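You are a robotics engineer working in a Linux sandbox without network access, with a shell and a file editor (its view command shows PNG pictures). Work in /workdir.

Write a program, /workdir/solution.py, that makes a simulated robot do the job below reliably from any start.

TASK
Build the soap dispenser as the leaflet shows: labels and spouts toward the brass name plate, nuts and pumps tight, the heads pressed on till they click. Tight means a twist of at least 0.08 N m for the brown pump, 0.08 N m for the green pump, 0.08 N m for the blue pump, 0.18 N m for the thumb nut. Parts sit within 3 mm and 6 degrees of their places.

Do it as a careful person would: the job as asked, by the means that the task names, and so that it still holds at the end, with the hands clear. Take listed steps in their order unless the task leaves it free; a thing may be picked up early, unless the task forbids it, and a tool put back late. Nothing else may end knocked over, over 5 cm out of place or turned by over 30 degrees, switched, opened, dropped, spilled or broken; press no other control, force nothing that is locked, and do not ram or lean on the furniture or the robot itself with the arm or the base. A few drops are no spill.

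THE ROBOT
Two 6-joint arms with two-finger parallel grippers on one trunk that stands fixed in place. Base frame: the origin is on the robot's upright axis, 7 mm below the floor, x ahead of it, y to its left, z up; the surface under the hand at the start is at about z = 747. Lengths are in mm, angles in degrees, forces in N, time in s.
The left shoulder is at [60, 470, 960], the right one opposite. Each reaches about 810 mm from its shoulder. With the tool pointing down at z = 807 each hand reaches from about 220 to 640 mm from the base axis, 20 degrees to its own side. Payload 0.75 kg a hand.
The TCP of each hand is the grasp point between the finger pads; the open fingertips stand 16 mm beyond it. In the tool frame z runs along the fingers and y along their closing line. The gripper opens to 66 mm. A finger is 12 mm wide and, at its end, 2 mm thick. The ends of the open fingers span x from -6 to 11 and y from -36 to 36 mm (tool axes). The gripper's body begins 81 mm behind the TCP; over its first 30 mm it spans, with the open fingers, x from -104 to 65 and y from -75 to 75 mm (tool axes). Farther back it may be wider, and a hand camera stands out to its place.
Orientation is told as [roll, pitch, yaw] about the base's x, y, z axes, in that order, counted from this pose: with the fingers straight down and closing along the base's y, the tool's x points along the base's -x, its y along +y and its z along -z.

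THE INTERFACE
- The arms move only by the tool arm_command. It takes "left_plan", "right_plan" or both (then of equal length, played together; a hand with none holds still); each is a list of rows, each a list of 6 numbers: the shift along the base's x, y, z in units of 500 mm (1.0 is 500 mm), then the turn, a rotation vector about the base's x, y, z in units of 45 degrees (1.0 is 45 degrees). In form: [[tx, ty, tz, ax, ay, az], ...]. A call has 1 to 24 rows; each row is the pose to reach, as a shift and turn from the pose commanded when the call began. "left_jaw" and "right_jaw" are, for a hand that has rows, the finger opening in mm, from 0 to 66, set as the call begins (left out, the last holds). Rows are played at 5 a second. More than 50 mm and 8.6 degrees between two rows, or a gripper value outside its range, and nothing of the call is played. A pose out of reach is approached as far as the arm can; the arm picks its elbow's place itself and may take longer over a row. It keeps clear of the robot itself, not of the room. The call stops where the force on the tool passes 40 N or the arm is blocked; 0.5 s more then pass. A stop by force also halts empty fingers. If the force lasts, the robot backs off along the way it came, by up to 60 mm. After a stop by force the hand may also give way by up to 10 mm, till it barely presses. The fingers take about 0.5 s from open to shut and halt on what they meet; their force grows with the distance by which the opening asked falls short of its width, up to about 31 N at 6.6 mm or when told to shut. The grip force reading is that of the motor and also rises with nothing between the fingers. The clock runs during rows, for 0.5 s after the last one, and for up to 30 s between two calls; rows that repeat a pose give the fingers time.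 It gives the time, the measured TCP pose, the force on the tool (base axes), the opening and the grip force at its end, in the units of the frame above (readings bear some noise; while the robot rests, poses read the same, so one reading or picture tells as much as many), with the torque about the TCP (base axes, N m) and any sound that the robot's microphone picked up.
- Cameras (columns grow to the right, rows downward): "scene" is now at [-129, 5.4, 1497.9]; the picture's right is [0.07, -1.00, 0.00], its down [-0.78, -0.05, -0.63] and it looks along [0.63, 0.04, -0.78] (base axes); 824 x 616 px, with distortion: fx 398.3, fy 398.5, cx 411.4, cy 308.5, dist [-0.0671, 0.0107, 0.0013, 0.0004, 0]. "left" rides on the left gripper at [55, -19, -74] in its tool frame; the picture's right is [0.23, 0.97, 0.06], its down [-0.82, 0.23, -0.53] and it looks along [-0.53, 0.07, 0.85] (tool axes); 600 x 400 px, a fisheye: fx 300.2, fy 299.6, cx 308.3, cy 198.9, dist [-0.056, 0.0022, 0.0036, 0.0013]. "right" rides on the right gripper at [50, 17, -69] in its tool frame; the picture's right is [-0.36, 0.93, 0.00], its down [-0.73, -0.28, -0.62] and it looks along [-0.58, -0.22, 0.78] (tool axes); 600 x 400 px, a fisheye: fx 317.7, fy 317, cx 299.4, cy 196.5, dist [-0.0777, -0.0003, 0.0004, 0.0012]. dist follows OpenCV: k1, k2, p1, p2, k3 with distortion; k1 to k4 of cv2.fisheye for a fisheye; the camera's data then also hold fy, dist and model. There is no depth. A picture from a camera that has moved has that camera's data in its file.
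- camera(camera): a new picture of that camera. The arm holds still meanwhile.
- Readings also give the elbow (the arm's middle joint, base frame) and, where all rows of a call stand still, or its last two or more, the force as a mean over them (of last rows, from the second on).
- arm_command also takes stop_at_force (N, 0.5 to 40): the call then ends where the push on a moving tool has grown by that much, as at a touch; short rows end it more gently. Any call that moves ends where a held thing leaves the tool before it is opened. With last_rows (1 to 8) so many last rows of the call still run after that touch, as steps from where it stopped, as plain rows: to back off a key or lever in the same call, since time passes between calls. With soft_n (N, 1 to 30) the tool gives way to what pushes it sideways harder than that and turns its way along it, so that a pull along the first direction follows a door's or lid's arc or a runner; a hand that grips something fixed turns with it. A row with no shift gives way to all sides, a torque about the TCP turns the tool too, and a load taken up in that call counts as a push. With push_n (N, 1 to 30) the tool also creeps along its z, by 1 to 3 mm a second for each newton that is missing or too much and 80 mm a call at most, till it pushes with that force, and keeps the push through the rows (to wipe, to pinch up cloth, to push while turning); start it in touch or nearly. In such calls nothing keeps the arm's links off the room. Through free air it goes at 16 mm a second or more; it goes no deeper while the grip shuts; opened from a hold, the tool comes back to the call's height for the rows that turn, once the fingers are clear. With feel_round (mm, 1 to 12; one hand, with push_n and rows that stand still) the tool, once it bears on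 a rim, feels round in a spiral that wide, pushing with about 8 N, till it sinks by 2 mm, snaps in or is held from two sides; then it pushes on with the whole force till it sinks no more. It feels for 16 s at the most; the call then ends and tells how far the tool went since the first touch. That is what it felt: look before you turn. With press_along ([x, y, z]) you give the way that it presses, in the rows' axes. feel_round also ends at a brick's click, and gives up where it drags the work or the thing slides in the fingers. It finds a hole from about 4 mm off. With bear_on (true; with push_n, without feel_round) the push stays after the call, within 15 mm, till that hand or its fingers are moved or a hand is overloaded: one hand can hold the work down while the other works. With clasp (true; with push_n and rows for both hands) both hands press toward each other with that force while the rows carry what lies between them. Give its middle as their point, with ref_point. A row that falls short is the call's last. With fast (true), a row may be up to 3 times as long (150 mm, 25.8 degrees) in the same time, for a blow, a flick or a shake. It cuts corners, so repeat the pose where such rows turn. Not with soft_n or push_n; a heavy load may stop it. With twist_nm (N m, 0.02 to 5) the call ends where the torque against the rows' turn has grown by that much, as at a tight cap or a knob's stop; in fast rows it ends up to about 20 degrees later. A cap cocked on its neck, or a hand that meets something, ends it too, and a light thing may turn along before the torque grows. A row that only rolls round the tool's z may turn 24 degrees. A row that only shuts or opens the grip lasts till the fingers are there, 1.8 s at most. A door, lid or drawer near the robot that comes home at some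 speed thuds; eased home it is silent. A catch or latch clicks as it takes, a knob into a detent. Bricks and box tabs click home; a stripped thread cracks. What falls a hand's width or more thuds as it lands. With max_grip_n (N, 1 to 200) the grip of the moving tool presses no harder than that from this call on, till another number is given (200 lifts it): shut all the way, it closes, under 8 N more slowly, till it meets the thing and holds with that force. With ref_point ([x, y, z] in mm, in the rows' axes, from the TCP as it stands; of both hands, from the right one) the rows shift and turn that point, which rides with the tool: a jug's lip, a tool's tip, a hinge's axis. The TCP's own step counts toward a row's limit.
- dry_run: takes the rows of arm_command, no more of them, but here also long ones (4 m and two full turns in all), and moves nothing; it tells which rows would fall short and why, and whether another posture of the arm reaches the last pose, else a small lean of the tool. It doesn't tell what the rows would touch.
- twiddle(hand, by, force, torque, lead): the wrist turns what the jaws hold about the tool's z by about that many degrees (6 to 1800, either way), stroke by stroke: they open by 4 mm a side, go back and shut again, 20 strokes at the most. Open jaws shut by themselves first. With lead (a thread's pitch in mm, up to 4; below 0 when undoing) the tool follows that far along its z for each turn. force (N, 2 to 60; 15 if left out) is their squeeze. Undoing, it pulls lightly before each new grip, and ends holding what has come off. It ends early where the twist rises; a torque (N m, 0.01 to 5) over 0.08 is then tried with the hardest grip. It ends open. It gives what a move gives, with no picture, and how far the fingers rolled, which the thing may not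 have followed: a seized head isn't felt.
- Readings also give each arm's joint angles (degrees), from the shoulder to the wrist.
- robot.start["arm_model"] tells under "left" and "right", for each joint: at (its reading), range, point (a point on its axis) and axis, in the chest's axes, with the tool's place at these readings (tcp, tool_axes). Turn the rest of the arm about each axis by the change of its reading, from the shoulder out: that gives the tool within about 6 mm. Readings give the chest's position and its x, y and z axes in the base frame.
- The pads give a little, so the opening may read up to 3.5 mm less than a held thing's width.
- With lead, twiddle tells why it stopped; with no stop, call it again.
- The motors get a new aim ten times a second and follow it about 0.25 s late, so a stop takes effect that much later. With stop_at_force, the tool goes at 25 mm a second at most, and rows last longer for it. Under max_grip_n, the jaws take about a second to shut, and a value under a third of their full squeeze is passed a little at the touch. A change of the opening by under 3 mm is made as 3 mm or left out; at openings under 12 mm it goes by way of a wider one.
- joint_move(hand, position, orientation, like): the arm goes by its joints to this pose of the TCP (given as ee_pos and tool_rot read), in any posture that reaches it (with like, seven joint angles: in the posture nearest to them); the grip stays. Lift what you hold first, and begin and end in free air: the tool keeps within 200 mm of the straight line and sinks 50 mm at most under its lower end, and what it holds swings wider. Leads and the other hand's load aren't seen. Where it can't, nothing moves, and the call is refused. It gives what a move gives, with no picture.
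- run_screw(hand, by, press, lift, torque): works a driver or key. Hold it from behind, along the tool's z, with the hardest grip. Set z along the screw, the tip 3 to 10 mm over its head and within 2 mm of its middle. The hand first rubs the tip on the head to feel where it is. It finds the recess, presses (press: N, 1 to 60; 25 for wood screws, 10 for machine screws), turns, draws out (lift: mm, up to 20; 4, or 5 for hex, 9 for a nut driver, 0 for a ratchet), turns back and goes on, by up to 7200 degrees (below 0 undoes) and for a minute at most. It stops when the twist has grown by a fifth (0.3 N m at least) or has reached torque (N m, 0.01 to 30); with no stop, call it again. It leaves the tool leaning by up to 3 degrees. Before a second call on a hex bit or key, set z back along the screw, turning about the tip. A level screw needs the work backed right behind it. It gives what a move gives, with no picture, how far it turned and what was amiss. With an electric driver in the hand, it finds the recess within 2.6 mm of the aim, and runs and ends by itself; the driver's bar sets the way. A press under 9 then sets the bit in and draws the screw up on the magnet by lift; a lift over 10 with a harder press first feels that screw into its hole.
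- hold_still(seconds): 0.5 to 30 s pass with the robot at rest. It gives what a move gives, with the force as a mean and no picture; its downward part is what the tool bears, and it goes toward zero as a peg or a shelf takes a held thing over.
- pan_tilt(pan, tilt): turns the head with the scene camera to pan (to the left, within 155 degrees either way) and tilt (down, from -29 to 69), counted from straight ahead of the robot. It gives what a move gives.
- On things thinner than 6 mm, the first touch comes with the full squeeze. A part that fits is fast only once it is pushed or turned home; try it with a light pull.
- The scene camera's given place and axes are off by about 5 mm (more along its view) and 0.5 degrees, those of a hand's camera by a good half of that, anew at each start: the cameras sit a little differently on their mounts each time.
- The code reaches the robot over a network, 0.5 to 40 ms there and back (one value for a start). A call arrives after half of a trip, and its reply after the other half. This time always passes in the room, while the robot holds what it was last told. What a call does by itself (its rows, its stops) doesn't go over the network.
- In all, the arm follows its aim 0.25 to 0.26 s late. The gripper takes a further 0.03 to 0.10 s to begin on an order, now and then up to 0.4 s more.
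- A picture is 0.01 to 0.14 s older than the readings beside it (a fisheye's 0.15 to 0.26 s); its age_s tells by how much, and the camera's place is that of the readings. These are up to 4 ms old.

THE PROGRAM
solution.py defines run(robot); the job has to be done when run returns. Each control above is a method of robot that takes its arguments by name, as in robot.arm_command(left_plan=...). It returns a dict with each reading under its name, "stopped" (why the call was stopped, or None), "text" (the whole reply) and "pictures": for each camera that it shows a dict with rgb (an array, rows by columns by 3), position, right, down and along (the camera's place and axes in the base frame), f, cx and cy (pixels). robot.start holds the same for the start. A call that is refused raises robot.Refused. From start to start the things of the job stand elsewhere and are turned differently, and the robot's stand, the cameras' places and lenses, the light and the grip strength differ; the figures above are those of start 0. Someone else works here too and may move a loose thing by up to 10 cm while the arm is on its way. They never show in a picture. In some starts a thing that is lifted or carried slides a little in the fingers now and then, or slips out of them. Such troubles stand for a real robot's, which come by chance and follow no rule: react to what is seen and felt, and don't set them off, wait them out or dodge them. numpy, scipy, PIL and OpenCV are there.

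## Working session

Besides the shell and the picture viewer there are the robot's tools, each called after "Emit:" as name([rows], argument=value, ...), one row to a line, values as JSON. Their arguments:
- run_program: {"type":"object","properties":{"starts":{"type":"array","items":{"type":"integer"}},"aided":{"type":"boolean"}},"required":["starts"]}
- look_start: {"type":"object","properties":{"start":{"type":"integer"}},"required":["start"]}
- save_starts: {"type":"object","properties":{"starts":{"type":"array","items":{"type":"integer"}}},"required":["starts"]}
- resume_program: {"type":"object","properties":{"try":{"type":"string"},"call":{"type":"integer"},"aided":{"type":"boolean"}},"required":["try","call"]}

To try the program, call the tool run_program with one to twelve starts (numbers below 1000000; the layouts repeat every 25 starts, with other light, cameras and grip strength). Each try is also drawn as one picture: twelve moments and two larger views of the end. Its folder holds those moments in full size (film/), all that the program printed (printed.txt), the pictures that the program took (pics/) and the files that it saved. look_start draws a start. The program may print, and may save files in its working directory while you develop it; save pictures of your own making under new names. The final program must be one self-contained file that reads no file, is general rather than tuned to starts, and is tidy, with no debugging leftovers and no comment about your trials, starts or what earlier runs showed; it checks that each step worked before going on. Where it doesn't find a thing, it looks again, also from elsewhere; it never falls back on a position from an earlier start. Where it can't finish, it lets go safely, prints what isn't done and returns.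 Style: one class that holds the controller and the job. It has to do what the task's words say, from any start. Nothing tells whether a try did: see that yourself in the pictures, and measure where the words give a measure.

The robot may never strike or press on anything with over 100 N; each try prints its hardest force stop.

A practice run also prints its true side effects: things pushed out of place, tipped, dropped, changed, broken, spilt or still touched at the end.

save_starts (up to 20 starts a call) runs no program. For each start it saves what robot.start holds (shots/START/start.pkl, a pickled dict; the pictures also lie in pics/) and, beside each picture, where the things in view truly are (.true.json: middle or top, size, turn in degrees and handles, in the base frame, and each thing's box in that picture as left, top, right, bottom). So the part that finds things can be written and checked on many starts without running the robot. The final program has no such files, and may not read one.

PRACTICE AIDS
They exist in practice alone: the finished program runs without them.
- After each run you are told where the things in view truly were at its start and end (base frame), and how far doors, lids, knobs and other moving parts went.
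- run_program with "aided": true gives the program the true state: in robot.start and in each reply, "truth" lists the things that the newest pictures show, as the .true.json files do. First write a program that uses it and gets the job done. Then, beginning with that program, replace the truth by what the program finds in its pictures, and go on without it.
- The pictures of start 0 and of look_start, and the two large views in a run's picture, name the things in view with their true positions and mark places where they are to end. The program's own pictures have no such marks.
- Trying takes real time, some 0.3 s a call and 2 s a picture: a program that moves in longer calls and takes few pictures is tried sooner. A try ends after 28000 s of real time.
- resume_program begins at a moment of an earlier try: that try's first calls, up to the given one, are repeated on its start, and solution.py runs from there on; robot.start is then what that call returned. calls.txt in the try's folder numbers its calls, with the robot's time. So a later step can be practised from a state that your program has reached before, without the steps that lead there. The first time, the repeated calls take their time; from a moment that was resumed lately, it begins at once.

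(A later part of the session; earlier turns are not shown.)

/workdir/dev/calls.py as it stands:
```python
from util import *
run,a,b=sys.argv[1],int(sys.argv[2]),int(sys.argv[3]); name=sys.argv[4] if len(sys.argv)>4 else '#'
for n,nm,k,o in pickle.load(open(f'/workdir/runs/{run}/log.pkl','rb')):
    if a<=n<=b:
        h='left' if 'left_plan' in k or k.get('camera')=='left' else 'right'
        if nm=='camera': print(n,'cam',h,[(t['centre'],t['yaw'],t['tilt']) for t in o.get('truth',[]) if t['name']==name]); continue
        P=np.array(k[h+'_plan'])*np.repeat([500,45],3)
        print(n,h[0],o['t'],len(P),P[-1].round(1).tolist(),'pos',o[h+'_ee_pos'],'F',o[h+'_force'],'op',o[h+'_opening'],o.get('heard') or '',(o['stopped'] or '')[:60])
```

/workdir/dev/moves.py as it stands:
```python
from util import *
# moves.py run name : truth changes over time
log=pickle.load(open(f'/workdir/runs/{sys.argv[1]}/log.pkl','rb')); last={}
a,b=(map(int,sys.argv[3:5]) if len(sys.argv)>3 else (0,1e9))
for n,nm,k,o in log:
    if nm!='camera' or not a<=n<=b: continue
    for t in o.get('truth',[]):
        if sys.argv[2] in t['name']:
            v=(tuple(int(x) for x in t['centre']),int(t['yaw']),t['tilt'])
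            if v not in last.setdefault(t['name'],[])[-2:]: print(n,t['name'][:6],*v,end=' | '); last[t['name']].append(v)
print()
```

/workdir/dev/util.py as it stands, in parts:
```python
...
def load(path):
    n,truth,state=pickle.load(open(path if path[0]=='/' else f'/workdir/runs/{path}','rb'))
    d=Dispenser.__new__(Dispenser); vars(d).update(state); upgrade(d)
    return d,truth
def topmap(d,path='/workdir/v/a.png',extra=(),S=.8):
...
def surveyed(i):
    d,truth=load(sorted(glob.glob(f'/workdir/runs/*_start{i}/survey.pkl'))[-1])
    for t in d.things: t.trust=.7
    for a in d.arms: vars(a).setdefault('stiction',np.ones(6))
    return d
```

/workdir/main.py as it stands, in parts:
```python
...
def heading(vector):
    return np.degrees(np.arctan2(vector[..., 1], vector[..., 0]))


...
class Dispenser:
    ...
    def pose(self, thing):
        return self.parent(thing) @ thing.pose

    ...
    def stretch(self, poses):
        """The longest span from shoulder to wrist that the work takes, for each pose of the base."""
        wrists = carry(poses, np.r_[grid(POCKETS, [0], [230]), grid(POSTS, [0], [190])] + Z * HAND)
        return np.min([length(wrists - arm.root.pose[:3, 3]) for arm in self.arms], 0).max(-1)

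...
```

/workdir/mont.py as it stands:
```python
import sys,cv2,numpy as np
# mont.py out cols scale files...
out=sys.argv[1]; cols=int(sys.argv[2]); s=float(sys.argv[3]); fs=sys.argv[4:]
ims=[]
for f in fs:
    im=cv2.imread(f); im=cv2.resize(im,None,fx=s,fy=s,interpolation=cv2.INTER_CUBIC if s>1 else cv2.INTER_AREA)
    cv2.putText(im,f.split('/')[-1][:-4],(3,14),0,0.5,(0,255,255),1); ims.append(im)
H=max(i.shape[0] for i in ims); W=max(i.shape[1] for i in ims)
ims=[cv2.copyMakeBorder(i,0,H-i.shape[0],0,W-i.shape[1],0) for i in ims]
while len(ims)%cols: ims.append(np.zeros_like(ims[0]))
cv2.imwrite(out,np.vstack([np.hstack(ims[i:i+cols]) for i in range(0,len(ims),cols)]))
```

View /workdir/v/a.png

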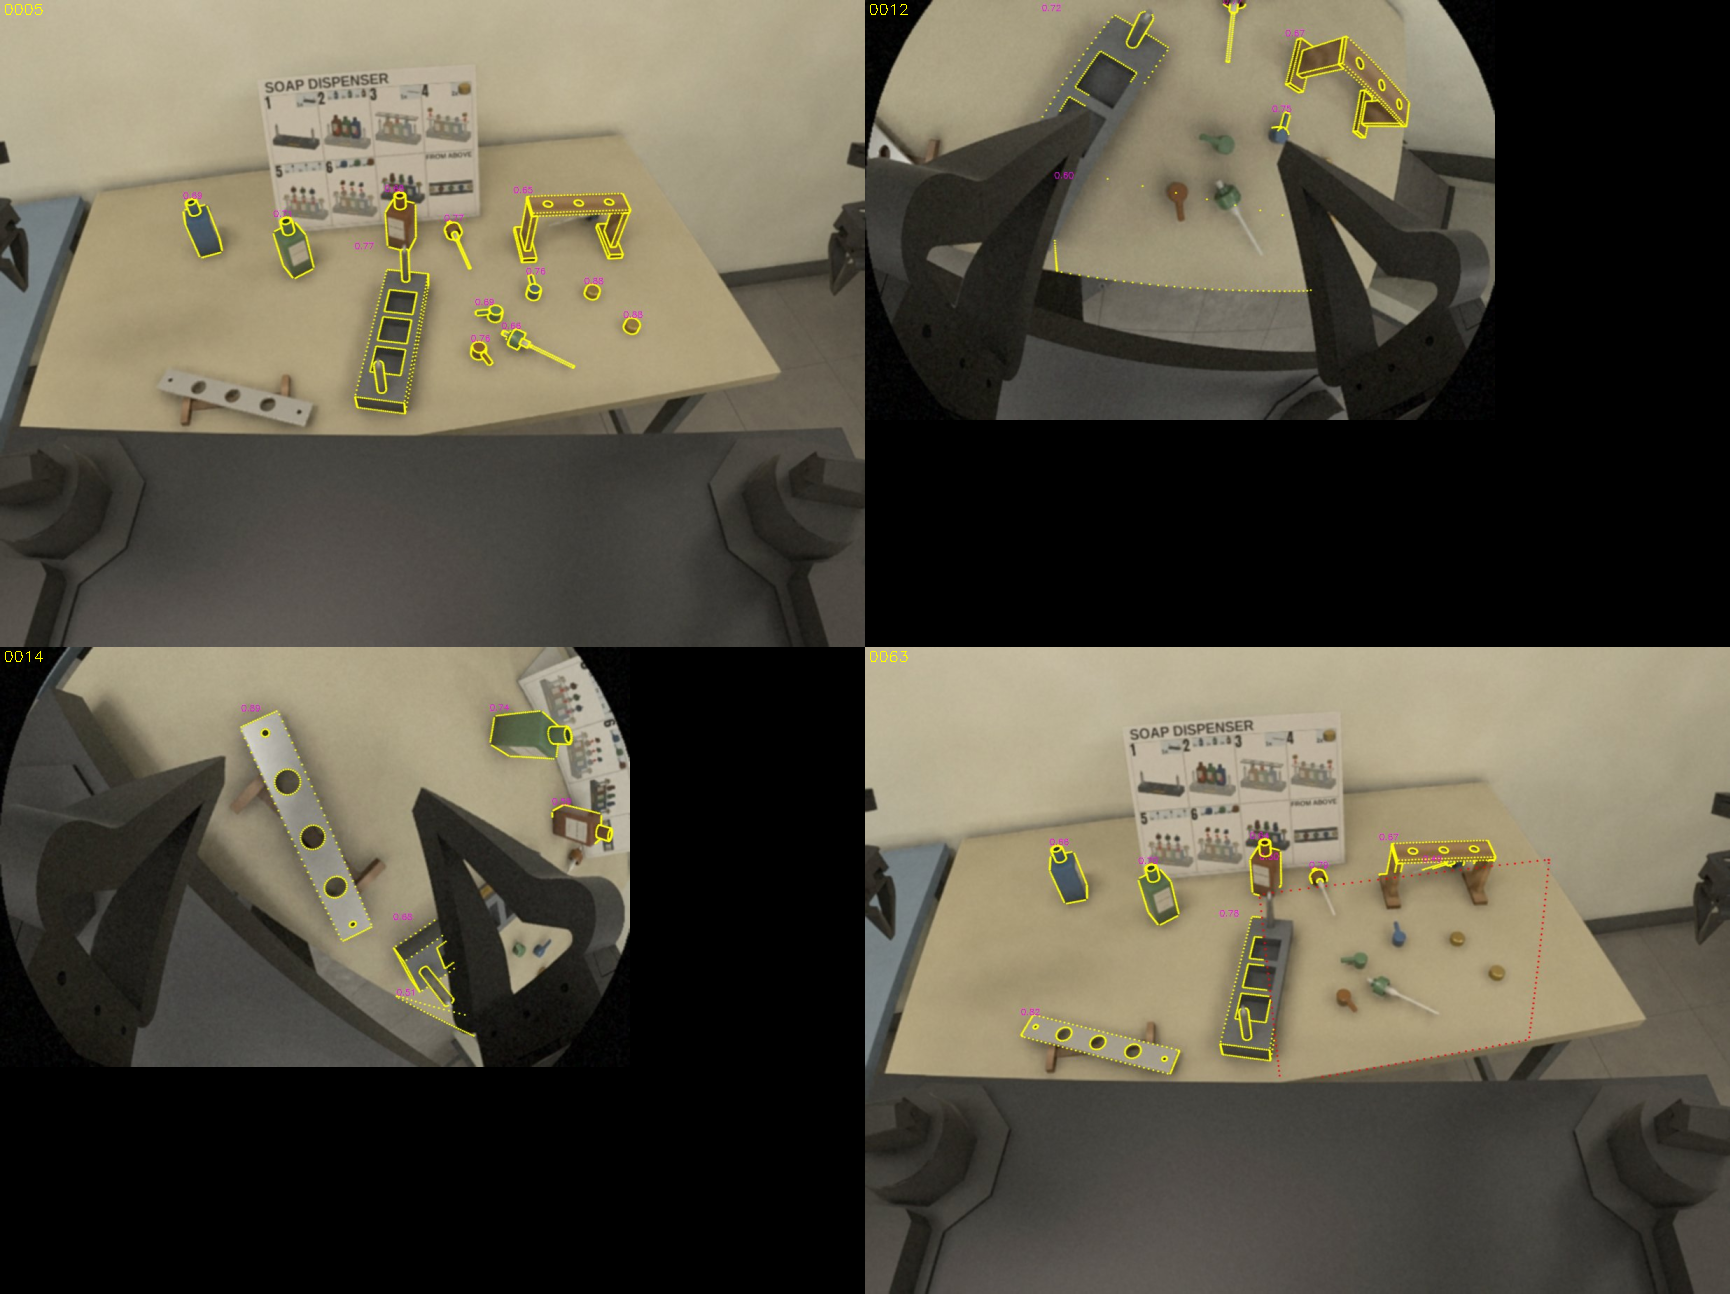

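```bash
cd /workdir; cat src/30_vision.py; grep -n -A14 'def make_leaflet' src/20_shapes.py
```

```text
# Pictures

AREA = np.array([[180, -760], [950, 680]])


def camera_pose(picture):
    left, _, right = np.linalg.svd(np.c_[picture["right"], picture["down"], picture["along"]])
    pose = shift(picture["position"])
    pose[:3, :3] = left @ right
    return pose


def make_view(picture):
    return Record(image=cv2.GaussianBlur(picture["rgb"].astype(np.float32), (0, 0), 0.7),
                  focal=np.array([picture["f"], picture["fy"]]),
                  centre=np.array([picture["cx"], picture["cy"]]),
                  lens=np.array(picture["dist"], float), fisheye=picture["model"] == "fisheye",
                  pose=camera_pose(picture))


def project(view, points):
    local, k = carry(invert(view.pose), points), view.lens
    if view.fisheye:
        radius = np.maximum(length(local[..., :2]), 1e-9)
        angle = np.arctan2(radius, local[..., 2])
        bent = angle * np.polyval([*k[::-1], 1], np.minimum(angle ** 2, 2))
        return local[..., :2] * (bent / radius)[..., None] * view.focal + view.centre
    flat = local[..., :2] / np.maximum(local[..., 2:], 1)
    square = np.minimum(np.sum(flat ** 2, -1, keepdims=True), 2.5)
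    bent = flat * (np.polyval([k[4], k[1], k[0], 1], square) + 2 * flat @ k[[[3], [2]]])
    return (bent + square * k[[3, 2]]) * view.focal + view.centre


def rays(view, pixels):
    matrix = np.r_[np.c_[np.diag(view.focal), view.centre], [Z]]
    undistort = cv2.fisheye.undistortPoints if view.fisheye else cv2.undistortPoints
    flat = undistort(np.reshape(pixels, (-1, 1, 2)).astype(float), matrix, view.lens)[:, 0]
    return unit(np.c_[flat, np.ones(len(flat))]) @ view.pose[:3, :3].T


def inside(view, pixels):
    size = np.array(view.image.shape[1::-1])
    good = np.all((pixels > 3) & (pixels < size - 4), -1)
    return good & (length(pixels - size / 2) < 0.48 * size[0]) if view.fisheye else good


def sample(image, pixels):
    if not pixels.size:
        return np.zeros(pixels.shape[:-1] + image.shape[2:])
    where = pixels.reshape(-1, pixels.shape[-2], 2).astype(np.float32)
    values = cv2.remap(image, where, None, cv2.INTER_LINEAR)
    return values.reshape(pixels.shape[:-1] + image.shape[2:])


def cells(view, pixels):
    """Row and column of each pixel; those outside fall on the picture's blank border."""
    height, width = view.image.shape[:2]
    whole = np.clip(pixels + 0.5, 0, (width - 1, height - 1)).astype(int)
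    return whole[..., 1], whole[..., 0]


def hidden(solids, eye, points):
    """Which points a solid hides from the eye."""
    planes = solids.reshape(-1, 4).astype(np.float32)
    start = (planes[:, :3] @ eye + planes[:, 3]).astype(np.float32)
    end = points.astype(np.float32) @ planes[:, :3].T + planes[:, 3]
    crossing = start / np.where(start == end, 1e-9, start - end)
    enter = np.where(start > 0, np.where(end > 0, 2, crossing), 0)
    leave = np.where((start <= 0) & (end > 0), crossing, 1)
    size = (len(points), len(solids), SIDES + 2)
    return np.any(enter.reshape(size).max(-1) < leave.reshape(size).min(-1), -1)


def sight(view, solids, points, normals):
    """How well the view shows each point of a surface, from 0 to 1."""
    ray = view.pose[:3, 3] - points
    quality = np.clip(2 * np.sum(unit(ray) * normals, -1) - 0.4, 0, 1)
    quality *= np.minimum(view.focal[0] / length(ray), 1) * inside(view, project(view, points))
    quality[quality > 0] *= ~hidden(solids, view.pose[:3, 3], points[quality > 0])
    return quality


def outline(edges, eye):
    """Where the edge samples lie as seen from the eye, and which of them show."""
    point, along, face, other = np.split(edges[:, :12], 4, 1)
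    radius, kind = edges[:, 12], edges[:, 13]
    ray = unit(eye - point)
    one, two = np.sum(face * ray, -1), np.sum(other * ray, -1)
    outward = unit(np.cross(along, ray))
    sign = np.where(kind == FLANK, 1, np.sign(np.sum((face + other) * outward, -1)))
    shows = np.select([kind == SILHOUETTE, kind == CREASE, kind == OPENING],
                      [one * two < 0, np.maximum(one, two) > 0, one > 0.08], True)
    return point + outward * (sign * radius)[..., None], shows


def visible(view, body, pose, screens):
    """The samples of a body that show in the picture, past the solids in front of it."""
    eye = carry(invert(pose), view.pose[:3, 3])
    solids = np.r_[placed(body.solids, pose, -0.6), screens]

    def clear(points, shows):
        points = carry(pose, points)
        shows &= inside(view, project(view, points))
        shows[shows] = ~hidden(solids, view.pose[:3, 3], points[shows])
        return shows

    return shape([body.edges[clear(*outline(body.edges, eye))]],
                 [body.skin[clear(body.skin[:, :3], footprint(body.skin, eye) > 0)]])


def footprint(skin, eye):
    """The solid angle of each skin sample. Glancing faces mirror the room and count less."""
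    ray = eye - skin[:, :3]
    facing = np.sum(unit(ray) * skin[:, 3:6], -1)
    return skin[:, 6] * np.maximum(facing - 0.25, 0) / np.sum(ray ** 2, -1)


def trace(view, edges, pose):
    """Edge samples in the room and in the picture, with their normals and weights there."""
    points = carry(pose, outline(edges, carry(invert(pose), view.pose[:3, 3]))[0])
    pixels = project(view, points)
    along = project(view, points + edges[:, 3:6] @ pose[:3, :3].T * 0.1) - pixels
    weight = np.minimum(length(along) * edges[:, 14] * 10 / 4, 1)
    return points, pixels, unit(along[:, ::-1] * (-1, 1)), weight


def match(view, pixels, normals, reach):
    """How far the picture's edges lie along the normals, and how sure each one is."""
    offsets = np.arange(-np.ceil(2.5 * reach) - 2, np.ceil(2.5 * reach) + 2.1, 0.5)
    colours = sample(view.image, pixels[:, None] + normals[:, None] * offsets[:, None])
    slope = length(colours[:, 2:] - colours[:, :-2])
    before, middle, after = slope[:, :-2], slope[:, 1:-1], slope[:, 2:]
    fine = 0.25 * (before - after) / np.minimum(before - 2 * middle + after, -1e-6)
    places = offsets[2:-2] + np.clip(fine, -0.5, 0.5)
    votes = ((middle > before) & (middle >= after)) * (middle ** 2 / (middle ** 2 + 50)) ** 2
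    votes = votes * np.sqrt(middle / 20) * np.exp(-0.5 * (places / reach) ** 2)
    total = votes.sum(-1)
    return np.sum(votes * places, -1) / (total + 1e-9), total / (total + 0.15)


def slopes(view, points, pixels, normals, pivot):
    """How far each edge moves along its normal for a step of its body about the pivot."""
    moved = project(view, points + 0.1 * np.eye(3)[:, None]) - pixels
    gradient = np.sum(moved * normals, -1).T * 10
    return np.c_[gradient, np.radians(np.cross(points - pivot, gradient))]


# Colour. A tint is the log of red over green, of blue over green and of the brightness, all
# against the table's, which takes out the light and the camera's cast. Each paint has a mean
# tint, a tolerance, and the paints that it can't be told from.

PAINTS = {
    TABLE: ((0, 0, -0.15), (0.025, 0.03, 0.25), [LABEL]),
    LABEL: ((-0.01, 0.06, -0.05), (0.04, 0.07, 0.2), [TABLE, PALE]),
    PALE: ((-0.035, 0.11, 0), (0.04, 0.07, 0.25), [LABEL]),
    SLATE: ((-0.08, 0.18, -0.85), (0.05, 0.08, 0.3), []),
    BLACK: ((-0.04, 0.14, -1.8), (0.06, 0.1, 0.35), [SLATE]),
    BRASS: ((0.14, -0.47, -0.55), (0.05, 0.13, 0.3), []),
    WOOD: ((0.19, -0.2, -0.65), (0.06, 0.09, 0.35), [BROWN]),
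    BROWN: ((0.37, -0.27, -0.85), (0.11, 0.16, 0.35), [WOOD]),
    GREEN: ((-0.29, -0.15, -0.7), (0.11, 0.09, 0.35), []),
    BLUE: ((-0.34, 0.43, -0.7), (0.13, 0.12, 0.35), []),
}


def tints(colours):
    return np.log(colours + 4) @ np.float32([[1, 0, 1 / 3], [-1, -1, 1 / 3], [0, 1, 1 / 3]])


def appraise(view, table_tint):
    """Maps the evidence for each paint (-1 to 1) and for edges, by their doubled angle."""
    height, width = view.image.shape[:2]
    valid = inside(view, grid(range(height), range(width))[:, ::-1]).reshape(height, width)
    tint = np.moveaxis(tints(view.image) - np.float32(table_tint), -1, 0).copy()
    distance = np.array([np.sqrt(sum(((channel - centre) / tolerance) ** 2
                                     for channel, centre, tolerance in zip(tint, *paint[:2])))
                         for paint in PAINTS.values()])
    view.paints = np.empty_like(distance)
    for paint, (_, _, akin) in PAINTS.items():
        rivals = [other for other in PAINTS if other != paint and other not in akin]
        nearest = np.minimum(distance[rivals].min(0), 5)
        view.paints[paint] = np.clip(nearest - distance[paint], -1, 1) * valid
    glare = valid & (tint[2] > -0.35) & (distance[TABLE] > 2.5)
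    view.paints[SLATE:] = np.maximum(view.paints[SLATE:], np.where(glare, 0.15, -1))
    across, down = cv2.Sobel(view.image, -1, 1, 0) / 8, cv2.Sobel(view.image, -1, 0, 1) / 8
    power = np.sum(across ** 2 + down ** 2, -1) + 40
    grain = np.dstack([np.sum(down ** 2 - across ** 2, -1), -2 * np.sum(across * down, -1)])
    grain *= (valid / power)[..., None]
    view.grain = 0.6 * (cv2.GaussianBlur(grain, (0, 0), 0.8) + cv2.GaussianBlur(grain, (0, 0), 3))


def likeness(view, body, paint, poses):
    """How well the picture suits the body at each pose: in colour, border and edges."""
    points, shows = outline(body.edges, carry(invert(poses), view.pose[:3, 3])[..., None, :])
    pixels = project(view, carry(poses, points))
    along = project(view, carry(poses, points + body.edges[:, 3:6])) - pixels
    span, (u, v) = shows * length(along) * body.edges[:, 14], np.moveaxis(unit(along), -1, 0)
    grain = view.grain[cells(view, pixels)]
    edges = grain[..., 0] * (u * u - v * v) + grain[..., 1] * 2 * u * v
    one, other = (view.paints[paint][cells(view, pixels + np.stack([-v, u], -1) * side)]
                  for side in (-2.5, 2.5))
    return (0.3 * colouring(view, body, poses)
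            + np.sum(span * (0.5 * edges + 0.1 * abs(one - other)), -1) / (span.sum(-1) + 1e-9))


def colouring(view, body, poses, paint=None):
    """The mean evidence for the skin's own paints, or for another one."""
    area = footprint(body.skin, carry(invert(poses), view.pose[:3, 3])[..., None, :])
    where = cells(view, project(view, carry(poses, body.skin[:, :3])))
    evidence = view.paints[(paint or body.skin[:, 7].astype(int), *where)]
    return np.sum(area * evidence, -1) / (area.sum(-1) + 1e-12)


def climb(score, poses, jitter, random):
    """Improves the best of the poses by random steps, which the jitter matrix shapes."""
    scores = score(poses)
    for count, scale in zip((24, 16, 10, 6, 4, 3, 2, 2, 1), np.geomspace(1, 0.08, 9)):
        poses = poses[np.argsort(-scores)[:count]]
        steps = random.normal(0, scale, (len(poses), 12 + 80 // count, 6)) @ jitter
        steps[:, 0] = 0
        trials = nudge(poses[:, None], steps)
        scores = score(trials)
        poses, scores = trials[np.arange(len(poses)), scores.argmax(1)], scores.max(1)
    return poses[0]


def edge_pull(view, edges, pose, reach):
    """What the edges tell about a step of their body, allowing for the model's own errors."""
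    points, pixels, normals, weight = trace(view, edges, pose)
    offsets, sure = match(view, pixels, normals, reach)
    rates = slopes(view, points, pixels, normals, pose[:3, 3])
    weighted = rates.T * weight * sure / (0.6 * reach) ** 2
    ray = points.mean(0) - view.pose[:3, 3]
    size = 2 * length(points - points.mean(0)).mean() + 1
    errors = np.diag(np.repeat([0.1 + length(ray) / 1000, 10 / size], 3) ** 2)
    errors[:3, :3] += np.outer(ray, ray) * (0.5 * length(ray) / view.focal[0] / size) ** 2
    lever = leverage(ROOM, shift(points.mean(0)), pose[:3, 3])
    damping = np.linalg.inv(np.eye(6) + weighted @ rates @ lever @ errors @ lever.T)
    return damping @ weighted @ rates, damping @ weighted @ offsets


def fit_edges(view, body, pose, expected, doubt, screens):
    """Draws a pose onto the picture's edges, held loosely to the expected one."""
    part = visible(view, body, pose, screens)
    if extent(view, part, pose) > 5:
        for reach in (2.5, 2, 1.5, 1.2, 1, 1, 1):
            weights, force = edge_pull(view, part.edges, pose, reach)
            pose = nudge(pose, np.linalg.solve(np.eye(6) + doubt @ weights,
                                               doubt @ force + gap(expected, pose)))
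        part = visible(view, body, pose, screens)
    fit, seen = agreement(view, part, pose), share(view, part, body, pose)
    return Record(pose=pose, part=part, fit=fit, share=seen,
                  worth=fit * min(0.5 + seen, 1) * min(0.6 + extent(view, part, pose) / 100, 1))


def extent(view, body, pose):
    """The length of the edges in the picture, in stretches of four pixels."""
    return trace(view, body.edges, pose)[3].sum()


def agreement(view, body, pose):
    """Near 1 where the visible samples find both their colour and their edges."""
    _, pixels, normals, weight = trace(view, body.edges, pose)
    if weight.sum() < 5:
        return 0
    across = np.c_[normals[:, 1] ** 2 - normals[:, 0] ** 2, -2 * normals.prod(-1)]
    aligned = np.sum(unit(view.grain[cells(view, pixels)]) * across, -1) > 0.5
    edges = np.average(match(view, pixels, normals, 0.8)[1] * aligned, weights=weight)
    return edges * np.clip(0.6 + colouring(view, body, pose), 0, 1)


def share(view, part, whole, pose):
    """How much of the side that faces the camera is in sight."""
    eye = carry(invert(pose), view.pose[:3, 3])
    return footprint(part.skin, eye).sum() / (footprint(whole.skin, eye).sum() + 1e-12)


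def marking(view, body, paint, pose, screens):
    """Pixels that speak for the label or name plate at this pose; negative if against it.

    The mark is told by its paint, or by how its hue differs from the face around it.
    """
    face = shape(skin=[body.skin[body.skin[:, 4] == -1]], solids=body.solids)
    face = visible(view, face, pose, screens).skin
    mark, around = face[np.isin(face[:, 7], MARKS)], face[face[:, 7] == paint]
    if min(len(mark), len(around)) < 6:
        return 0
    hues = [np.median(tints(sample(view.image, project(view, carry(pose, part[:, :3])))), 0)[:2]
            for part in (mark, around)]
    expected = np.subtract(PAINTS[int(mark[0, 7])][0], PAINTS[paint][0])[:2]
    contrast = (hues[0] - hues[1]) @ expected / (expected @ expected)
    area = footprint(mark, carry(invert(pose), view.pose[:3, 3])).sum() * view.focal.prod()
    return area * np.clip(4 * contrast - 1.2, colouring(view, shape(skin=[mark]), pose), 1)


def blank(view, bodies):
    """A copy of the view without the colour that these bodies account for."""
    mask = np.zeros(view.image.shape[:2], np.uint8)
    for body, pose, paint in bodies:
        skin = body.skin[body.skin[:, 7] == paint]
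        points = carry(pose, skin[:, :3])
        radii = 1.5 + 0.7 * np.sqrt(skin[:, 6]) * view.focal[0] / length(points - view.pose[:3, 3])
        for pixel, radius in zip(project(view, points).clip(-99, 9999).round(), radii):
            cv2.circle(mask, pixel.astype(int), int(radius), 1, -1)
    return altered(view, paints=np.where(mask, np.minimum(view.paints, 0), view.paints))


def in_area(points):
    return np.all((points[..., :2] > AREA[0]) & (points[..., :2] < AREA[1]), -1)


def guesses(view, thing, rests, yaws, screens, random):
    """Resting poses that each put some of the thing's paint on a pixel of that paint."""
    mask = view.paints[thing.paint] > 0.5
    if mask.sum() < 12:
        return np.zeros((0, 4, 4))
    _, blobs, stats, _ = cv2.connectedComponentsWithStats(mask.astype(np.uint8))
    odds = np.maximum(stats[blobs[mask], cv2.CC_STAT_AREA], 100) ** -0.3
    ray = rays(view, random.choice(np.argwhere(mask)[:, ::-1], 12000, p=odds / odds.sum()))
    poses = turn(Z, random.uniform(*yaws, len(ray))) @ random.choice(rests, len(ray))
    spots = random.choice(thing.shape.skin[thing.shape.skin[:, 7] == thing.paint, :3], len(ray))
    spots, eye = carry(poses, spots[:, None])[:, 0], view.pose[:3, 3]
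    hits = eye + ray * ((spots - eye)[:, 2] / np.minimum(ray[:, 2], -1e-3))[:, None]
    fine = np.flatnonzero(in_area(hits))[:3000]
    fine = fine[~hidden(screens, eye, hits[fine])][:1500]
    return shift(hits[fine] - spots[fine]) @ poses[fine]
207:def make_leaflet():
208-    board = moved(block((-210, 0, 0), (210, 2, 303), LABEL, kind=SILHOUETTE), turn(X, -29.2))
209-    return join(board, shape(solids=block((-205, 140, 0), (205, 190, 230), LABEL).solids))
210-
211-
212-POCKETS, POSTS = (-62, 0, 62), (-116, 116)
213-FINGERS = {side: finger(side) for side in (-1, 1)}
214-TABLE_TOP = solid([Z], [-1.5 * Z]).solids
215-BAR_REST = block((-100, -62, -14), (100, 62, -5), WOOD).solids
216-STAND_PLACE = block((-103, -45, 0), (103, 45, 110), WOOD).solids
217-FINISHED = block((-135, -39, 0), (135, 39, 160), SLATE).solids
```

```bash
cd /workdir; python - <<'E'
import sys; sys.path.insert(0,'dev')
from util import *
for i in range(25):
    d=surveyed(i); print(i,d.leaflet.found,d.leaflet.pose[:3,3].round(),heading(d.leaflet.pose[:3,0]).round(), heading(d.leaflet.pose[:3,3]).round())
E
grep -h 'seek leaflet' runs/03[45]_*/dev.txt | tr -s ' ' | head -50; for s in runs/035_*; do echo $s $(grep -m1 'scene' $s/dev.txt | cut -c1-30); done
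```

```text
0 True [562. 140. 745.] -82.0 14.0
1 True [748. 138. 743.] -81.0 10.0
2 True [688.  98. 740.] -82.0 8.0
3 True [653. 241. 729.] -85.0 20.0
4 True [646.  85. 750.] -79.0 7.0
5 True [678. -34. 732.] -96.0 -3.0
6 True [616. 181. 739.] -87.0 16.0
7 True [ 677. -154.  733.] -92.0 -13.0
8 True [ 651. -101.  746.] -86.0 -9.0
9 True [669. 165. 745.] -97.0 14.0
10 True [668.  80. 741.] -76.0 7.0
11 True [ 659. -234.  737.] -108.0 -20.0
12 True [678.  35. 739.] -79.0 3.0
13 True [666. 137. 748.] -71.0 12.0
14 True [673. 121. 741.] -82.0 10.0
15 True [724. -52. 738.] -79.0 -4.0
16 True [729.  41. 743.] -103.0 3.0
17 True [599. -21. 737.] -89.0 -2.0
18 True [ 662. -105.  740.] -88.0 -9.0
19 True [703.  32. 732.] -100.0 3.0
20 True [662. 240. 735.] -79.0 20.0
21 True [699.  25. 746.] -80.0 2.0
22 True [729.  49. 743.] -79.0 4.0
23 True [802. 112. 736.] -105.0 8.0
24 True [ 672. -113.  733.] -91.0 -10.0
[4] seek leaflet [569. 149. 741.] [ 86 100 86 0]
[4] seek leaflet [ 522. -651. 741.] [50 90 50 0]
[4] seek leaflet [ 654. -246. 741.] [ 85 100 85 0]
[4] seek leaflet [669. 122. 741.] [83 99 83 0]
[5] seek leaflet [667. 232. 741.] [ 87 100 87 0]
[12] seek leaflet [206. -54. 735.] [47 99 47 0]
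[18] seek leaflet [ 687. -233. 735.] [43 85 43 0]
[20] seek leaflet [298. -97. 735.] [50 98 50 0]
[24] seek leaflet [ 183. -434. 735.] [55 89 53 0]
[40] seek leaflet [ 669. -111. 735.] [79 98 79 0]
[4] seek leaflet [627. 245. 741.] [ 76 100 76 0]
[4] seek leaflet [567. 149. 742.] [86 99 86 0 0]
[4] seek leaflet [776. 136. 742.] [78 99 78 0 0]
[7] seek leaflet [403. 129. 739.] [41 81 28 3 0]
[11] seek leaflet [818. 143. 737.] [48 94 48 0 0]
[19] seek leaflet [165. -33. 737.] [58 83 50 13 0]
[29] seek leaflet [ 231. -307. 736.] [45 75 43 0 0]
[127] seek leaflet [325. 105. 736.] [64 12 28 0 0]
[140] seek leaflet [325. 117. 736.] [53 19 28 0 0]
[140] seek leaflet [585. 642. 736.] [54 21 34 0 0]
[146] seek leaflet [323. 460. 736.] [52 18 31 0 0]
[193] seek leaflet [ 268. -449. 736.] [54 70 54 0 0]
[247] seek leaflet [178. -36. 736.] [40 72 28 4 0]
[249] seek leaflet [195. 143. 736.] [45 76 32 0 0]
[253] seek leaflet [179. -36. 736.] [51 60 36 4 0]
[268] seek leaflet [ 279. -221. 736.] [66 98 47 0 0]
[336] seek leaflet [ 277. -495. 736.] [40 56 40 0 0]
[374] seek leaflet [ 853. -351. 736.] [44 72 44 0 0]
[424] seek leaflet [442. 381. 736.] [66 19 33 1 0]
[439] seek leaflet [435. 383. 736.] [62 8 27 1 0]
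[471] seek leaflet [ 841. -399. 736.] [58 19 27 0 0]
[471] seek leaflet [ 774. -208. 736.] [61 66 56 0 0]
[584] seek leaflet [ 312. -614. 736.] [46 38 37 0 0]
[587] seek leaflet [ 306. -614. 736.] [42 40 35 0 0]
[589] seek leaflet [ 297. -597. 736.] [46 39 37 0 0]
[591] seek leaflet [ 298. -596. 736.] [56 37 45 0 0]
[593] seek leaflet [ 295. -585. 736.] [63 37 49 0 0]
[595] seek leaflet [204. -74. 736.] [45 47 37 0 0]
[603] seek leaflet [324. 337. 736.] [44 0 14 0 0]
[676] seek leaflet [671. 75. 736.] [83 99 83 0 0]
[4] seek leaflet [ 561. -538. 742.] [42 99 42 0 0]
[4] seek leaflet [ 644. -250. 742.] [85 99 85 0 0]
[12] seek leaflet [ 250. -194. 741.] [59 90 59 0 0]
[36] seek leaflet [ 156. -270. 742.] [47 65 47 16 0]
[40] seek leaflet [223. -26. 741.] [42 88 42 0 0]
[44] seek leaflet [ 245. -167. 741.] [41 41 38 0 0]
[4] seek leaflet [630. 244. 742.] [76 99 76 0 0]
[4] seek leaflet [658. 96. 742.] [77 99 77 0 0]
[5] seek leaflet [684. -49. 742.] [82 99 82 0 0]
[4] seek leaflet [619. 184. 742.] [88 99 88 0 0]
runs/035_start0 [4] scene lf:87 base:60 st:62
runs/035_start1 [4] scene lf:79 base:76 st:66
runs/035_start10 [4] scene base:52 st:66 rB:78
runs/035_start11 [4] scene lf:85 base:83 st:66
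runs/035_start2 [5] scene base:77 st:65 rB:68
runs/035_start3 [4] scene lf:77 base:76 bar:85
runs/035_start4 [4] scene lf:77 base:73 st:68
runs/035_start5 [5] scene lf:83 base:80 st:59
runs/035_start6 [4] scene lf:89 base:77 st:58
runs/035_start7 [5] scene lf:76 base:81 st:71
runs/035_start8 [5] scene lf:88 base:80 st:62
runs/035_start9 [5] scene lf:88 base:79 bar:84
```

```bash
cd /workdir; for s in 7 5; do echo "== $s"; ./lg 035_start$s 30 | grep -v -e ' seek ' -e checkpoint | grep -v -E '^\[[0-9]+\] (left|right|scene)' | head -64; done
```

```text
== 7
[49] site 0.0 [-105. -30. 0.] 6.0 655.9
[49] move second nut right 2.7 [ 365. -330. 729.63] 26 9.0 [ 0. 0. 70.]
[65] gripped second nut 24.4 [-0.91 1.88 -0.46 0.12 0.11 -0.08]
[76] move green pump right 6.1 [ 275. -465. 745.16] 32 13.3 [ 0. 0. 70.]
[87] gripped green pump 30.4 [ 0.62 0.31 -0.41 -0.08 -0.34 0.14]
[101] jump green pump [ 20.71 -14.92 4.55 1.92 0.72 -0.12 -0.36]
[101] move base right 1.5 [ 492.18 -113.91 729.56] 14 9.0 [ 0. 0. 70.]
[111] gripped base 14.0 [-0.5 -1.01 -1.7 0.34 0.04 0.08]
Trouble: there is no place within reach for the base
[116] TROUBLE choose_drag < place_base
Trouble: there is no place within reach for the base
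[119] TROUBLE choose_drag < place_base
Trouble: there is no place within reach for the base
[122] TROUBLE choose_drag < place_base
Trouble: there is no place within reach for the base
[125] TROUBLE choose_drag < place_base
Trouble: there is no place within reach for the base
[128] TROUBLE choose_drag < place_base
Trouble: there is no place within reach for the base
[131] TROUBLE choose_drag < place_base
Trouble: there is no place within reach for the base
[134] TROUBLE choose_drag < place_base
Trouble: there is no place within reach for the base
[137] TROUBLE choose_drag < place_base
Trouble: there is no place within reach for the base
[140] TROUBLE choose_drag < place_base
Not done: brown bottle, green bottle, blue bottle, lock bar, first nut, second nut, brown pump, green pump, blue pump, brown head, green head, blue head
[146] VERDICT 0 done worst [0 0] 
calls 146 real 670 sim 354.0 cpu 137
== 5
[41] site 0.0 [-60. 30. 0.] 2.7 633.2
[41] move first nut left 2.0 [515. 525. 729.5] 26 0.0 [ 0. 0. 70.]
[55] gripped first nut 24.8 [-0.32 -0.08 -0.38 0.03 0.01 -0.05]
[62] slid first nut 2.1
[68] move pump stand right 3.0 [ 590. -480. 730.21] 48 0.1 [ 0. 0. 70.]
[75] gripped pump stand 47.6 [-0.57 -0.15 0.29 0.11 -0.19 -0.11]
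[87] move brown pump right 3.5 [ 365. -465. 745.56] 32 0.1 [ 0. 0. 70.]
[96] gripped brown pump 30.4 [-0.16 0.97 -0.95 -0.08 0.02 0.17]
[108] move pump stand right 1.2 [ 441.68 -298.79 729.38] 48 0.1 [ 0. 0. 70.]
[119] gripped pump stand 47.6 [-0.54 0.02 0.55 -0.29 0.29 -0.13]
[125] arm_command stopped: stopped in row 8 (right hand): the held thing left the tool
Trouble: the right arm was stopped: stopped in row 8 (right hand): the held thing left the tool
[125] TROUBLE swing < follow_route < travel < relay < restore_stand < clear_way < place_base
[128] site 0.0 [-60. 30. 0.] 2.7 632.9
[134] jump pump stand [ 74.94 41.05 -31.28 7.49 -3.08 -7.45 -42.79]
[134] move pump stand right 1.5 [ 441.68 -298.79 729.38] 48 1.1 [ 0. 0. 70.]
[145] gripped pump stand 47.6 [-0.08 0.21 -1.01 0.2 0.06 0.18]
[157] move base right 1.3 [376.58 33.21 730.69] 14 18.0 [ 0. 0. 70.]
[165] gripped base 14.0 [ 0.77 -0.13 1.5 0.04 0.24 -0.11]
Trouble: there is no place within reach for the base
[170] TROUBLE choose_drag < place_base
Trouble: there is no place within reach for the base
[173] TROUBLE choose_drag < place_base
Trouble: there is no place within reach for the base
[176] TROUBLE choose_drag < place_base
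Trouble: there is no place within reach for the base
[180] TROUBLE choose_drag < place_base
Trouble: there is no place within reach for the base
[183] TROUBLE choose_drag < place_base
Trouble: there is no place within reach for the base
[186] TROUBLE choose_drag < place_base
Trouble: there is no place within reach for the base
[189] TROUBLE choose_drag < place_base
Trouble: there is no place within reach for the base
[192] TROUBLE choose_drag < place_base
Not done: brown bottle, green bottle, blue bottle, lock bar, first nut, second nut, brown pump, green pump, blue pump, brown head, green head, blue head
[198] VERDICT 0 done worst [0 0] 
calls 198 real 739 sim 433.1 cpu 161
```

```bash
cd /workdir; python dev/calls.py 035_start7 109 117 'dispenser base' | cut -c1-200;  python dev/calls.py 035_start5 163 171 'dispenser base' | cut -c1-200; cat dev/t29.py; python - <<'E'
import sys; sys.path.insert(0,'dev')
from util import *
for k,ck in enumerate(['035_start7/trouble116.pkl','035_start5/trouble170.pkl']):
    d,t=load(ck); print(d.stretch(d.base.pose),d.base.pose[:3,3]); topmap(d,f'v/m{k}.png',S=.55)
E
python mont.py v/a.png 2 1 v/m0.png v/m1.png
```

```text
109 cam right [([543.0, -98.0, 791.0], 120.0, 0)]
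110 r 235.3 4 [-4.0, -3.4, -44.2, -1.1, 1.5, 0.1] pos [518.5, -121.5, 766.3] F [-0.2, -0.2, 2.5] op 28.4  
111 r 236.7 3 [0.0, 0.0, 0.0, 0.0, 0.0, 0.0] pos [518.9, -121.2, 766.2] F [-3.4, -1.8, 2.4] op 14.0  
112 r 240.0 14 [-57.6, -11.6, 14.8, 1.1, -1.2, 0.5] pos [469.7, -145.8, 766.6] F [17.2, 7.7, -6.4] op 14.0  
113 r 241.3 4 [10.4, -10.0, -7.1, -0.3, -0.3, -1.6] pos [469.7, -145.7, 766.8] F [-0.7, -0.2, -3.5] op 14.0  
114 r 242.7 3 [0.0, 0.0, 0.0, 0.0, 0.0, 0.0] pos [469.7, -145.6, 766.8] F [-2.2, -1.8, 0.1] op 28.0  
115 r 244.6 7 [1.0, 0.7, 80.7, 0.5, -1.0, -0.1] pos [468.3, -146.3, 835.6] F [0.6, 0.0, -5.0] op 28.0  
116 cam right [([495.0, -124.0, 791.0], 118.0, 0)]
117 r 255.4 4 [-2.2, -1.1, -9.3, -0.5, 0.8, -0.1] pos [468.4, -146.4, 835.7] F [-3.3, -2.0, -1.9] op 28.0  
163 r 291.9 4 [1.4, -1.7, -23.0, 0.3, -0.1, -0.1] pos [406.1, 17.4, 767.0] F [1.3, 1.8, 3.1] op 27.6  
164 r 292.8 2 [6.4, 6.1, 24.6, 1.7, -1.6, -0.2] pos [408.1, 18.0, 770.9] F [5.1, 7.3, -4.8] op 27.6  
165 r 294.1 3 [0.0, 0.0, 0.0, 0.0, 0.0, 0.0] pos [407.8, 18.0, 771.3] F [-0.6, -0.3, -2.6] op 14.0  
166 r 297.9 16 [-71.0, 33.9, -2.4, 0.2, 0.2, 0.0] pos [379.8, 28.4, 771.5] F [9.6, 1.2, 0.1] op 14.0  
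167 r 299.4 5 [39.6, -25.1, -7.2, -0.9, -0.3, -3.8] pos [375.9, 30.5, 771.5] F [-3.6, -2.6, 0.9] op 14.0  
168 r 300.7 3 [0.0, 0.0, 0.0, 0.0, 0.0, 0.0] pos [381.2, 27.7, 771.7] F [3.0, 3.6, 0.0] op 28.0  
169 r 302.6 7 [-9.5, 6.6, 81.5, 1.0, -0.5, 0.2] pos [371.4, 33.4, 840.9] F [0.7, 1.6, -5.1] op 28.0  
170 cam right [([406.0, 14.0, 792.0], -104.0, 0)]
171 r 316.9 4 [-2.8, -1.4, -11.3, -0.8, 0.7, 0.0] pos [370.1, 33.9, 841.0] F [1.7, 2.6, -0.9] op 28.0  
from util import *
from collections import Counter
for i in map(int,sys.argv[1:]):
  self=d=surveyed(i)
  drags = grid(range(-300, 301, 15), range(-300, 301, 15), [0], (0, *POSTS))
  fixed, stuck = self.obstacles(self.base, *self.loose_parts())[1:], self.stuck()
  outline= hull(self.base, ROOM)[:, :3]; C=Counter(); ex={}
  print(i,[(short(t),round(self.hindrance(t,self.solids(self.base,3)),1),round(self.hindrance(t,self.deck),1)) for t in stuck])
  for *step, handle in drags[np.argsort(length(drags[:, :3]))]:
    track = self.dragged(handle, step)
    stretch, points = self.stretch(track[-1]), carry(track, outline)
    if stretch>588: continue
    room, overhang = clearance(fixed, points).min(-1), np.mean(self.footing(points) < -0.3, -1)
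    w=['room']*int(room.min() < min(14, room[0] - 3))+['over']*int(overhang[-1] > max(overhang[0], 0.25))+[short(t) for t in stuck+[self.stand] if self.in_way(t,track)]
    if not w: w=['h'+short(t) for t in stuck if self.hindrance(t, placed(FINISHED, track[-1], 3))>15]
    C[tuple(w)]+=1; ex.setdefault(tuple(w),(int(handle),np.array(step[:2]).astype(int)))
  for k,v in C.most_common(12): print('  ',k,v,ex[k])
612.1168602933375 [ 496.04 -124.31  729.71]
606.452868038329 [403.34  13.13 730.71]
```

View /workdir/v/a.png

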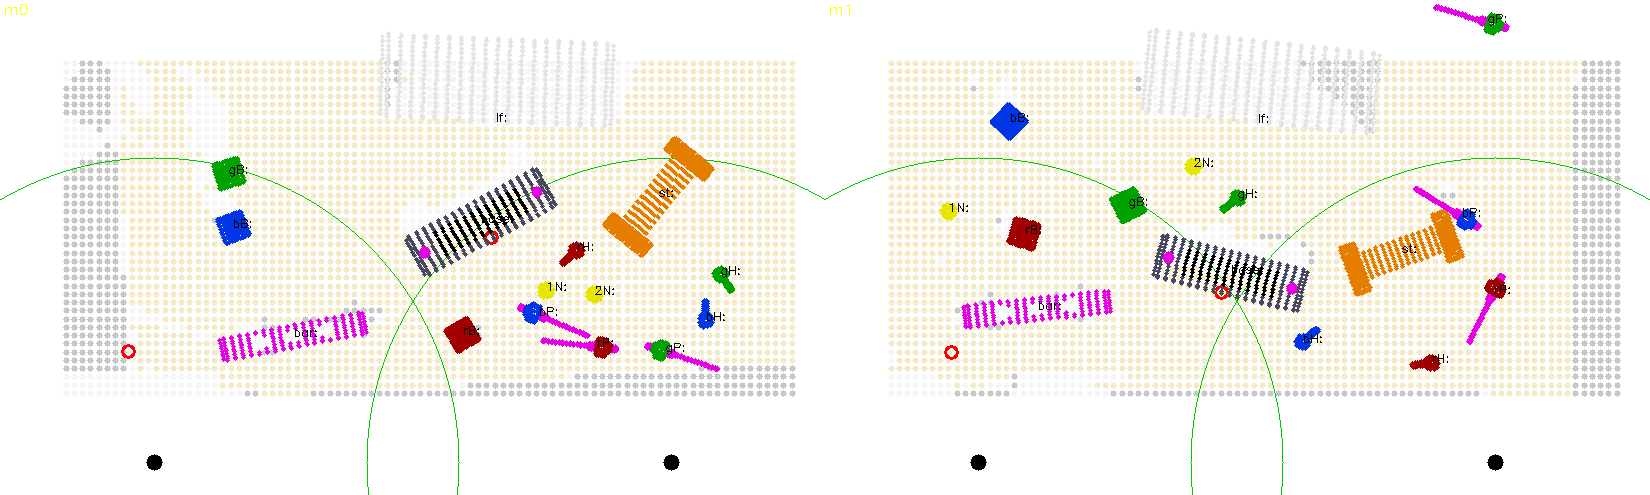

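```bash
cd /workdir; sed -i 's/^for i in map(int,sys.argv\[1:\]):/for i in sys.argv[1:]:/; s/self=d=surveyed(i)/self=d=surveyed(int(i)) if i.isdigit() else load(i)[0]/' dev/t29.py; python dev/t29.py 035_start7/trouble116.pkl 035_start5/trouble170.pkl; python dev/moves.py 035_start5 'green pump'; ./lg 035_start5 66 90
```

```text
035_start7/trouble116.pkl [('bar:', inf, inf)]
   ('room', 'st:') 460 (0, array([-30, -75]))
   ('hbar:',) 442 (0, array([-30, -15]))
   ('room', 'bar:') 338 (0, array([-105,   90]))
   ('room', 'over') 205 (0, array([-255,    0]))
   ('room',) 137 (0, array([   0, -105]))
   ('room', 'over', 'bar:') 49 (0, array([-255,  105]))
   ('st:',) 24 (0, array([-45, -75]))
   ('room', 'over', 'st:') 11 (0, array([-240, -240]))
   ('bar:',) 2 (0, array([-135,   60]))
035_start5/trouble170.pkl [('bar:', np.float64(0.6), np.float64(0.6)), ('gP:', inf, inf)]
   ('room', 'st:') 616 (-116, array([-60, -90]))
   ('room', 'over') 611 (0, array([-195,    0]))
   ('hgP:',) 565 (0, array([-15,  15]))
   ('room', 'bar:') 502 (0, array([-15,  75]))
   ('room',) 322 (0, array([  0, 105]))
   ('room', 'over', 'bar:') 89 (0, array([-195,  120]))
   ('room', 'over', 'st:') 45 (-116, array([-255, -150]))
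   ('st:',) 34 (-116, array([-75, -60]))
   ('bar:',) 10 (0, array([-45,  60]))
5 green  (566, -340, 747) 75 90 | 5 green  (535, 10, 741) -142 0 | 128 green  (869, -421, 747) -15 90 | 
[68] left bB:87 1N:75
[68] move pump stand right 3.0 [ 590. -480. 730.21] 48 0.1 [ 0. 0. 70.]
[71] right st:77 rP:76 gP:69 bP:78 rH:68
[73] right st:75 rP:80 gP:59 bP:78 rH:69
[75] gripped pump stand 47.6 [-0.57 -0.15 0.29 0.11 -0.19 -0.11]
[79] right st:88 gP:75 bP:85 rH:68
[82] right lf:88 st:85 rP:49 gP:61 bP:61
[87] right lf:70 st:81 rP:50 gP:67 bP:59
[87] move brown pump right 3.5 [ 365. -465. 745.56] 32 0.1 [ 0. 0. 70.]
[89] right base:29 st:67 rP:56 gP:55 bP:67 gH:84
```

```bash
cd /workdir; python - <<'E'
import sys; sys.path.insert(0,'dev')
from util import *
d,t=load('035_start7/trouble116.pkl'); print(d.bar.pose,d.table.pose[2,3],d.fixtures[-1][:6])
E
python dev/calls.py 035_start5 119 126 | cut -c1-200; cat > lq <<'E'
#!/bin/bash
./lg "$@" | grep -v -e ' seek ' -e checkpoint | grep -v -E '^\[[0-9]+\] (left|right|scene)'
E
chmod +x lq; ./lq 035_start3 | grep -v -e ' line ' | tail -62
```

```text
[[ -0.19  -0.98   0.   288.24]
 [  0.98  -0.19  -0.01 217.1 ]
 [  0.01   0.     1.   730.2 ]
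 [  0.     0.     0.     1.  ]] 730.0679860222567 [[   0.19   -0.98    0.     21.17]
 [   0.98    0.19   -0.02 -382.29]
 [  -0.02   -0.01   -1.    735.31]
 [  -0.19    0.98   -0.   -221.17]
 [  -0.98   -0.19    0.02  258.29]
 [   0.02    0.01    1.   -744.31]]
119 r 217.4 3 [0.0, 0.0, 0.0, 0.0, 0.0, 0.0] pos [594.7, -475.5, 846.4] F [2.7, 0.3, 0.4] op 47.6  
120 r 218.3 2 [-0.5, -0.0, 13.8, -0.0, -0.3, -0.0] pos [593.7, -475.6, 852.4] F [4.4, -0.5, -7.7] op 47.6  
121 r 219.9 5 [-1.6, 0.0, 47.0, -0.1, -0.3, -0.1] pos [594.0, -475.9, 898.9] F [2.7, -0.3, -8.5] op 47.6  
122 r 221.0 3 [-0.2, 1.5, 20.1, -0.1, -0.1, 0.0] pos [596.2, -475.9, 917.8] F [3.5, 0.3, -8.7] op 47.6  
123 cam right []
124 r 224.2 11 [-64.9, 109.4, -2.1, 4.8, -0.4, -64.4] pos [534.3, -365.4, 927.0] F [12.6, 2.7, -4.0] op 47.6  
125 r 226.6 11 [-88.4, 69.6, -16.7, 4.2, 0.5, -57.7] pos [464.1, -309.4, 919.6] F [-2.3, -1.2, -1.4] op 0.0  stopped in row 8 (right hand): the held thing left the tool;
126 r 228.0 4 [3.6, 1.5, 9.6, 0.6, -1.4, 0.0] pos [465.5, -309.1, 921.1] F [-0.4, -0.1, -3.0] op 0.0  
[153] sunk [ 0.18 -0.22 15.11 -0.14 0.26 0.17] [1.3, -0.9, 3.6]
[153] truly [-0.39 -0.04 15.11 0. 0.64]
[157] seated blue bottle [ 0.67 0.12 1.32 0.3 -0.05 1.55] 65 77
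[157] truly [ 0.63 -0.15 0.12 0. 0.64]
[157] BEGIN lock bar t 264.0
[157] move lock bar left 2.1 [460.66 229.23 835.12] 40 0.4 [ 0. 0. 70.]
[168] gripped lock bar 39.4 [-0.4 0.49 1.25 -0.12 0.37 -0.07]
[176] truly [-0.29 -0.45 49.5 0. 0.63]
[178] truly [-0.12 0.57 38.5 0. -0.36]
[180] truly [-1.54 -2.24 32.49 0. -0.37]
[182] truly [-1.38 -1.23 25.49 1. -0.37]
[184] truly [-0.39 -1.37 24.5 0. -0.37]
[186] sunk [-1.97 0.89 17.45 0.17 0.47 -0.02] [0.6, 0.7, 2.4]
[186] truly [-1.66 -3.19 17.49 1. -0.36]
[187] truly [-1.66 -3.19 17.49 1. -0.35]
[189] truly [-0.38 -1.36 17.5 0. 0.65]
[191] truly [-0.38 -1.36 17.5 0. 0.64]
[193] truly [-0.23 -0.37 18.5 1. -0.35]
[195] jump green bottle [22.53 -0.29 -0.91 2.6 -1.59 -0.65 1.13]
[195] truly [-0.23 -0.36 18.5 1. -0.35]
[197] truly [-0.38 -1.35 17.5 1. -0.36]
[199] sunk [-0.83 0.01 5.91 0.11 0. 0.05] [1.6, 0.0, 1.3]
[199] truly [-0.36 -1.32 7.5 1. -0.35]
[203] seated lock bar [-0.94 0.74 -0.21 0.24 -0.19 -0.11] 82 92
[203] truly [-1.33 -1.16 0.49 0. -0.33]
[203] BEGIN first nut t 320.7
[203] move first nut left 1.2 [476.89 114.26 841. ] 26 0.1 [ 0. 0. 70.]
[209] gripped first nut 24.5 [ 0.28 -0.09 -0.52 0.04 -0.12 -0.29]
[217] truly [ 1.15 0.51 26.7 1. 0. ]
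[219] truly [-2.09 -1.02 14.69 1. 0. ]
[221] slid first nut 3.6
[221] truly [-0.1 -1.32 6.69 0. 0. ]
[223] sunk [ 0.39 -0.44 5.51 0.12 -0.27 -0.27] [8.8, -8.2, 3.9]
[223] truly [-0.09 -1.32 6.69 0. 0. ]
[238] stroke 6.8 158.0 False [-0.09 0.43 7.28 -0.26 -0.38 -1.07] 25.1
[244] stroke 6.4 157.9 False [-0.12 0.44 6.36 -0.26 -0.38 -1.09] 15.5
[247] jump green bottle [42.62 2.65 0.42 -1.09 -0.36 1.63 -0.19]
Trouble: the grip missed the first nut
[252] TROUBLE shut < tighten < install
[254] heard: thud
[256] jump base [79.87 2.9 3.33 0.48 0.3 -1. 2.86]
Trouble: the grip missed the first nut
[273] TROUBLE shut < tighten < install
Trouble: the grip missed the first nut
[295] TROUBLE shut < tighten < install
Trouble: the grip missed the first nut
[316] TROUBLE shut < tighten < install
Trouble: the grip missed the first nut
[336] TROUBLE shut < tighten < install
[349] jump blue bottle [24.13 2.1 -0.27 1.88 0.05 -1.42 1.36]
[349] odd blue bottle 21
Trouble: the grip missed the first nut
[360] TROUBLE shut < tighten < install
Trouble: the grip missed the first nut
[382] TROUBLE shut < tighten < install
Trouble: the grip missed the first nut
[404] TROUBLE shut < tighten < install
Trouble: the grip missed the first nut
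[424] TROUBLE shut < tighten < install
Not done: first nut, second nut, brown pump, green pump, blue pump, brown head, green head, blue head
[431] VERDICT 4 done worst [338.2 90. ] 1N:[ 184.55 -262.29 -107.36 90. 0. ]
calls 431 real 890 sim 667.9 cpu 160
```

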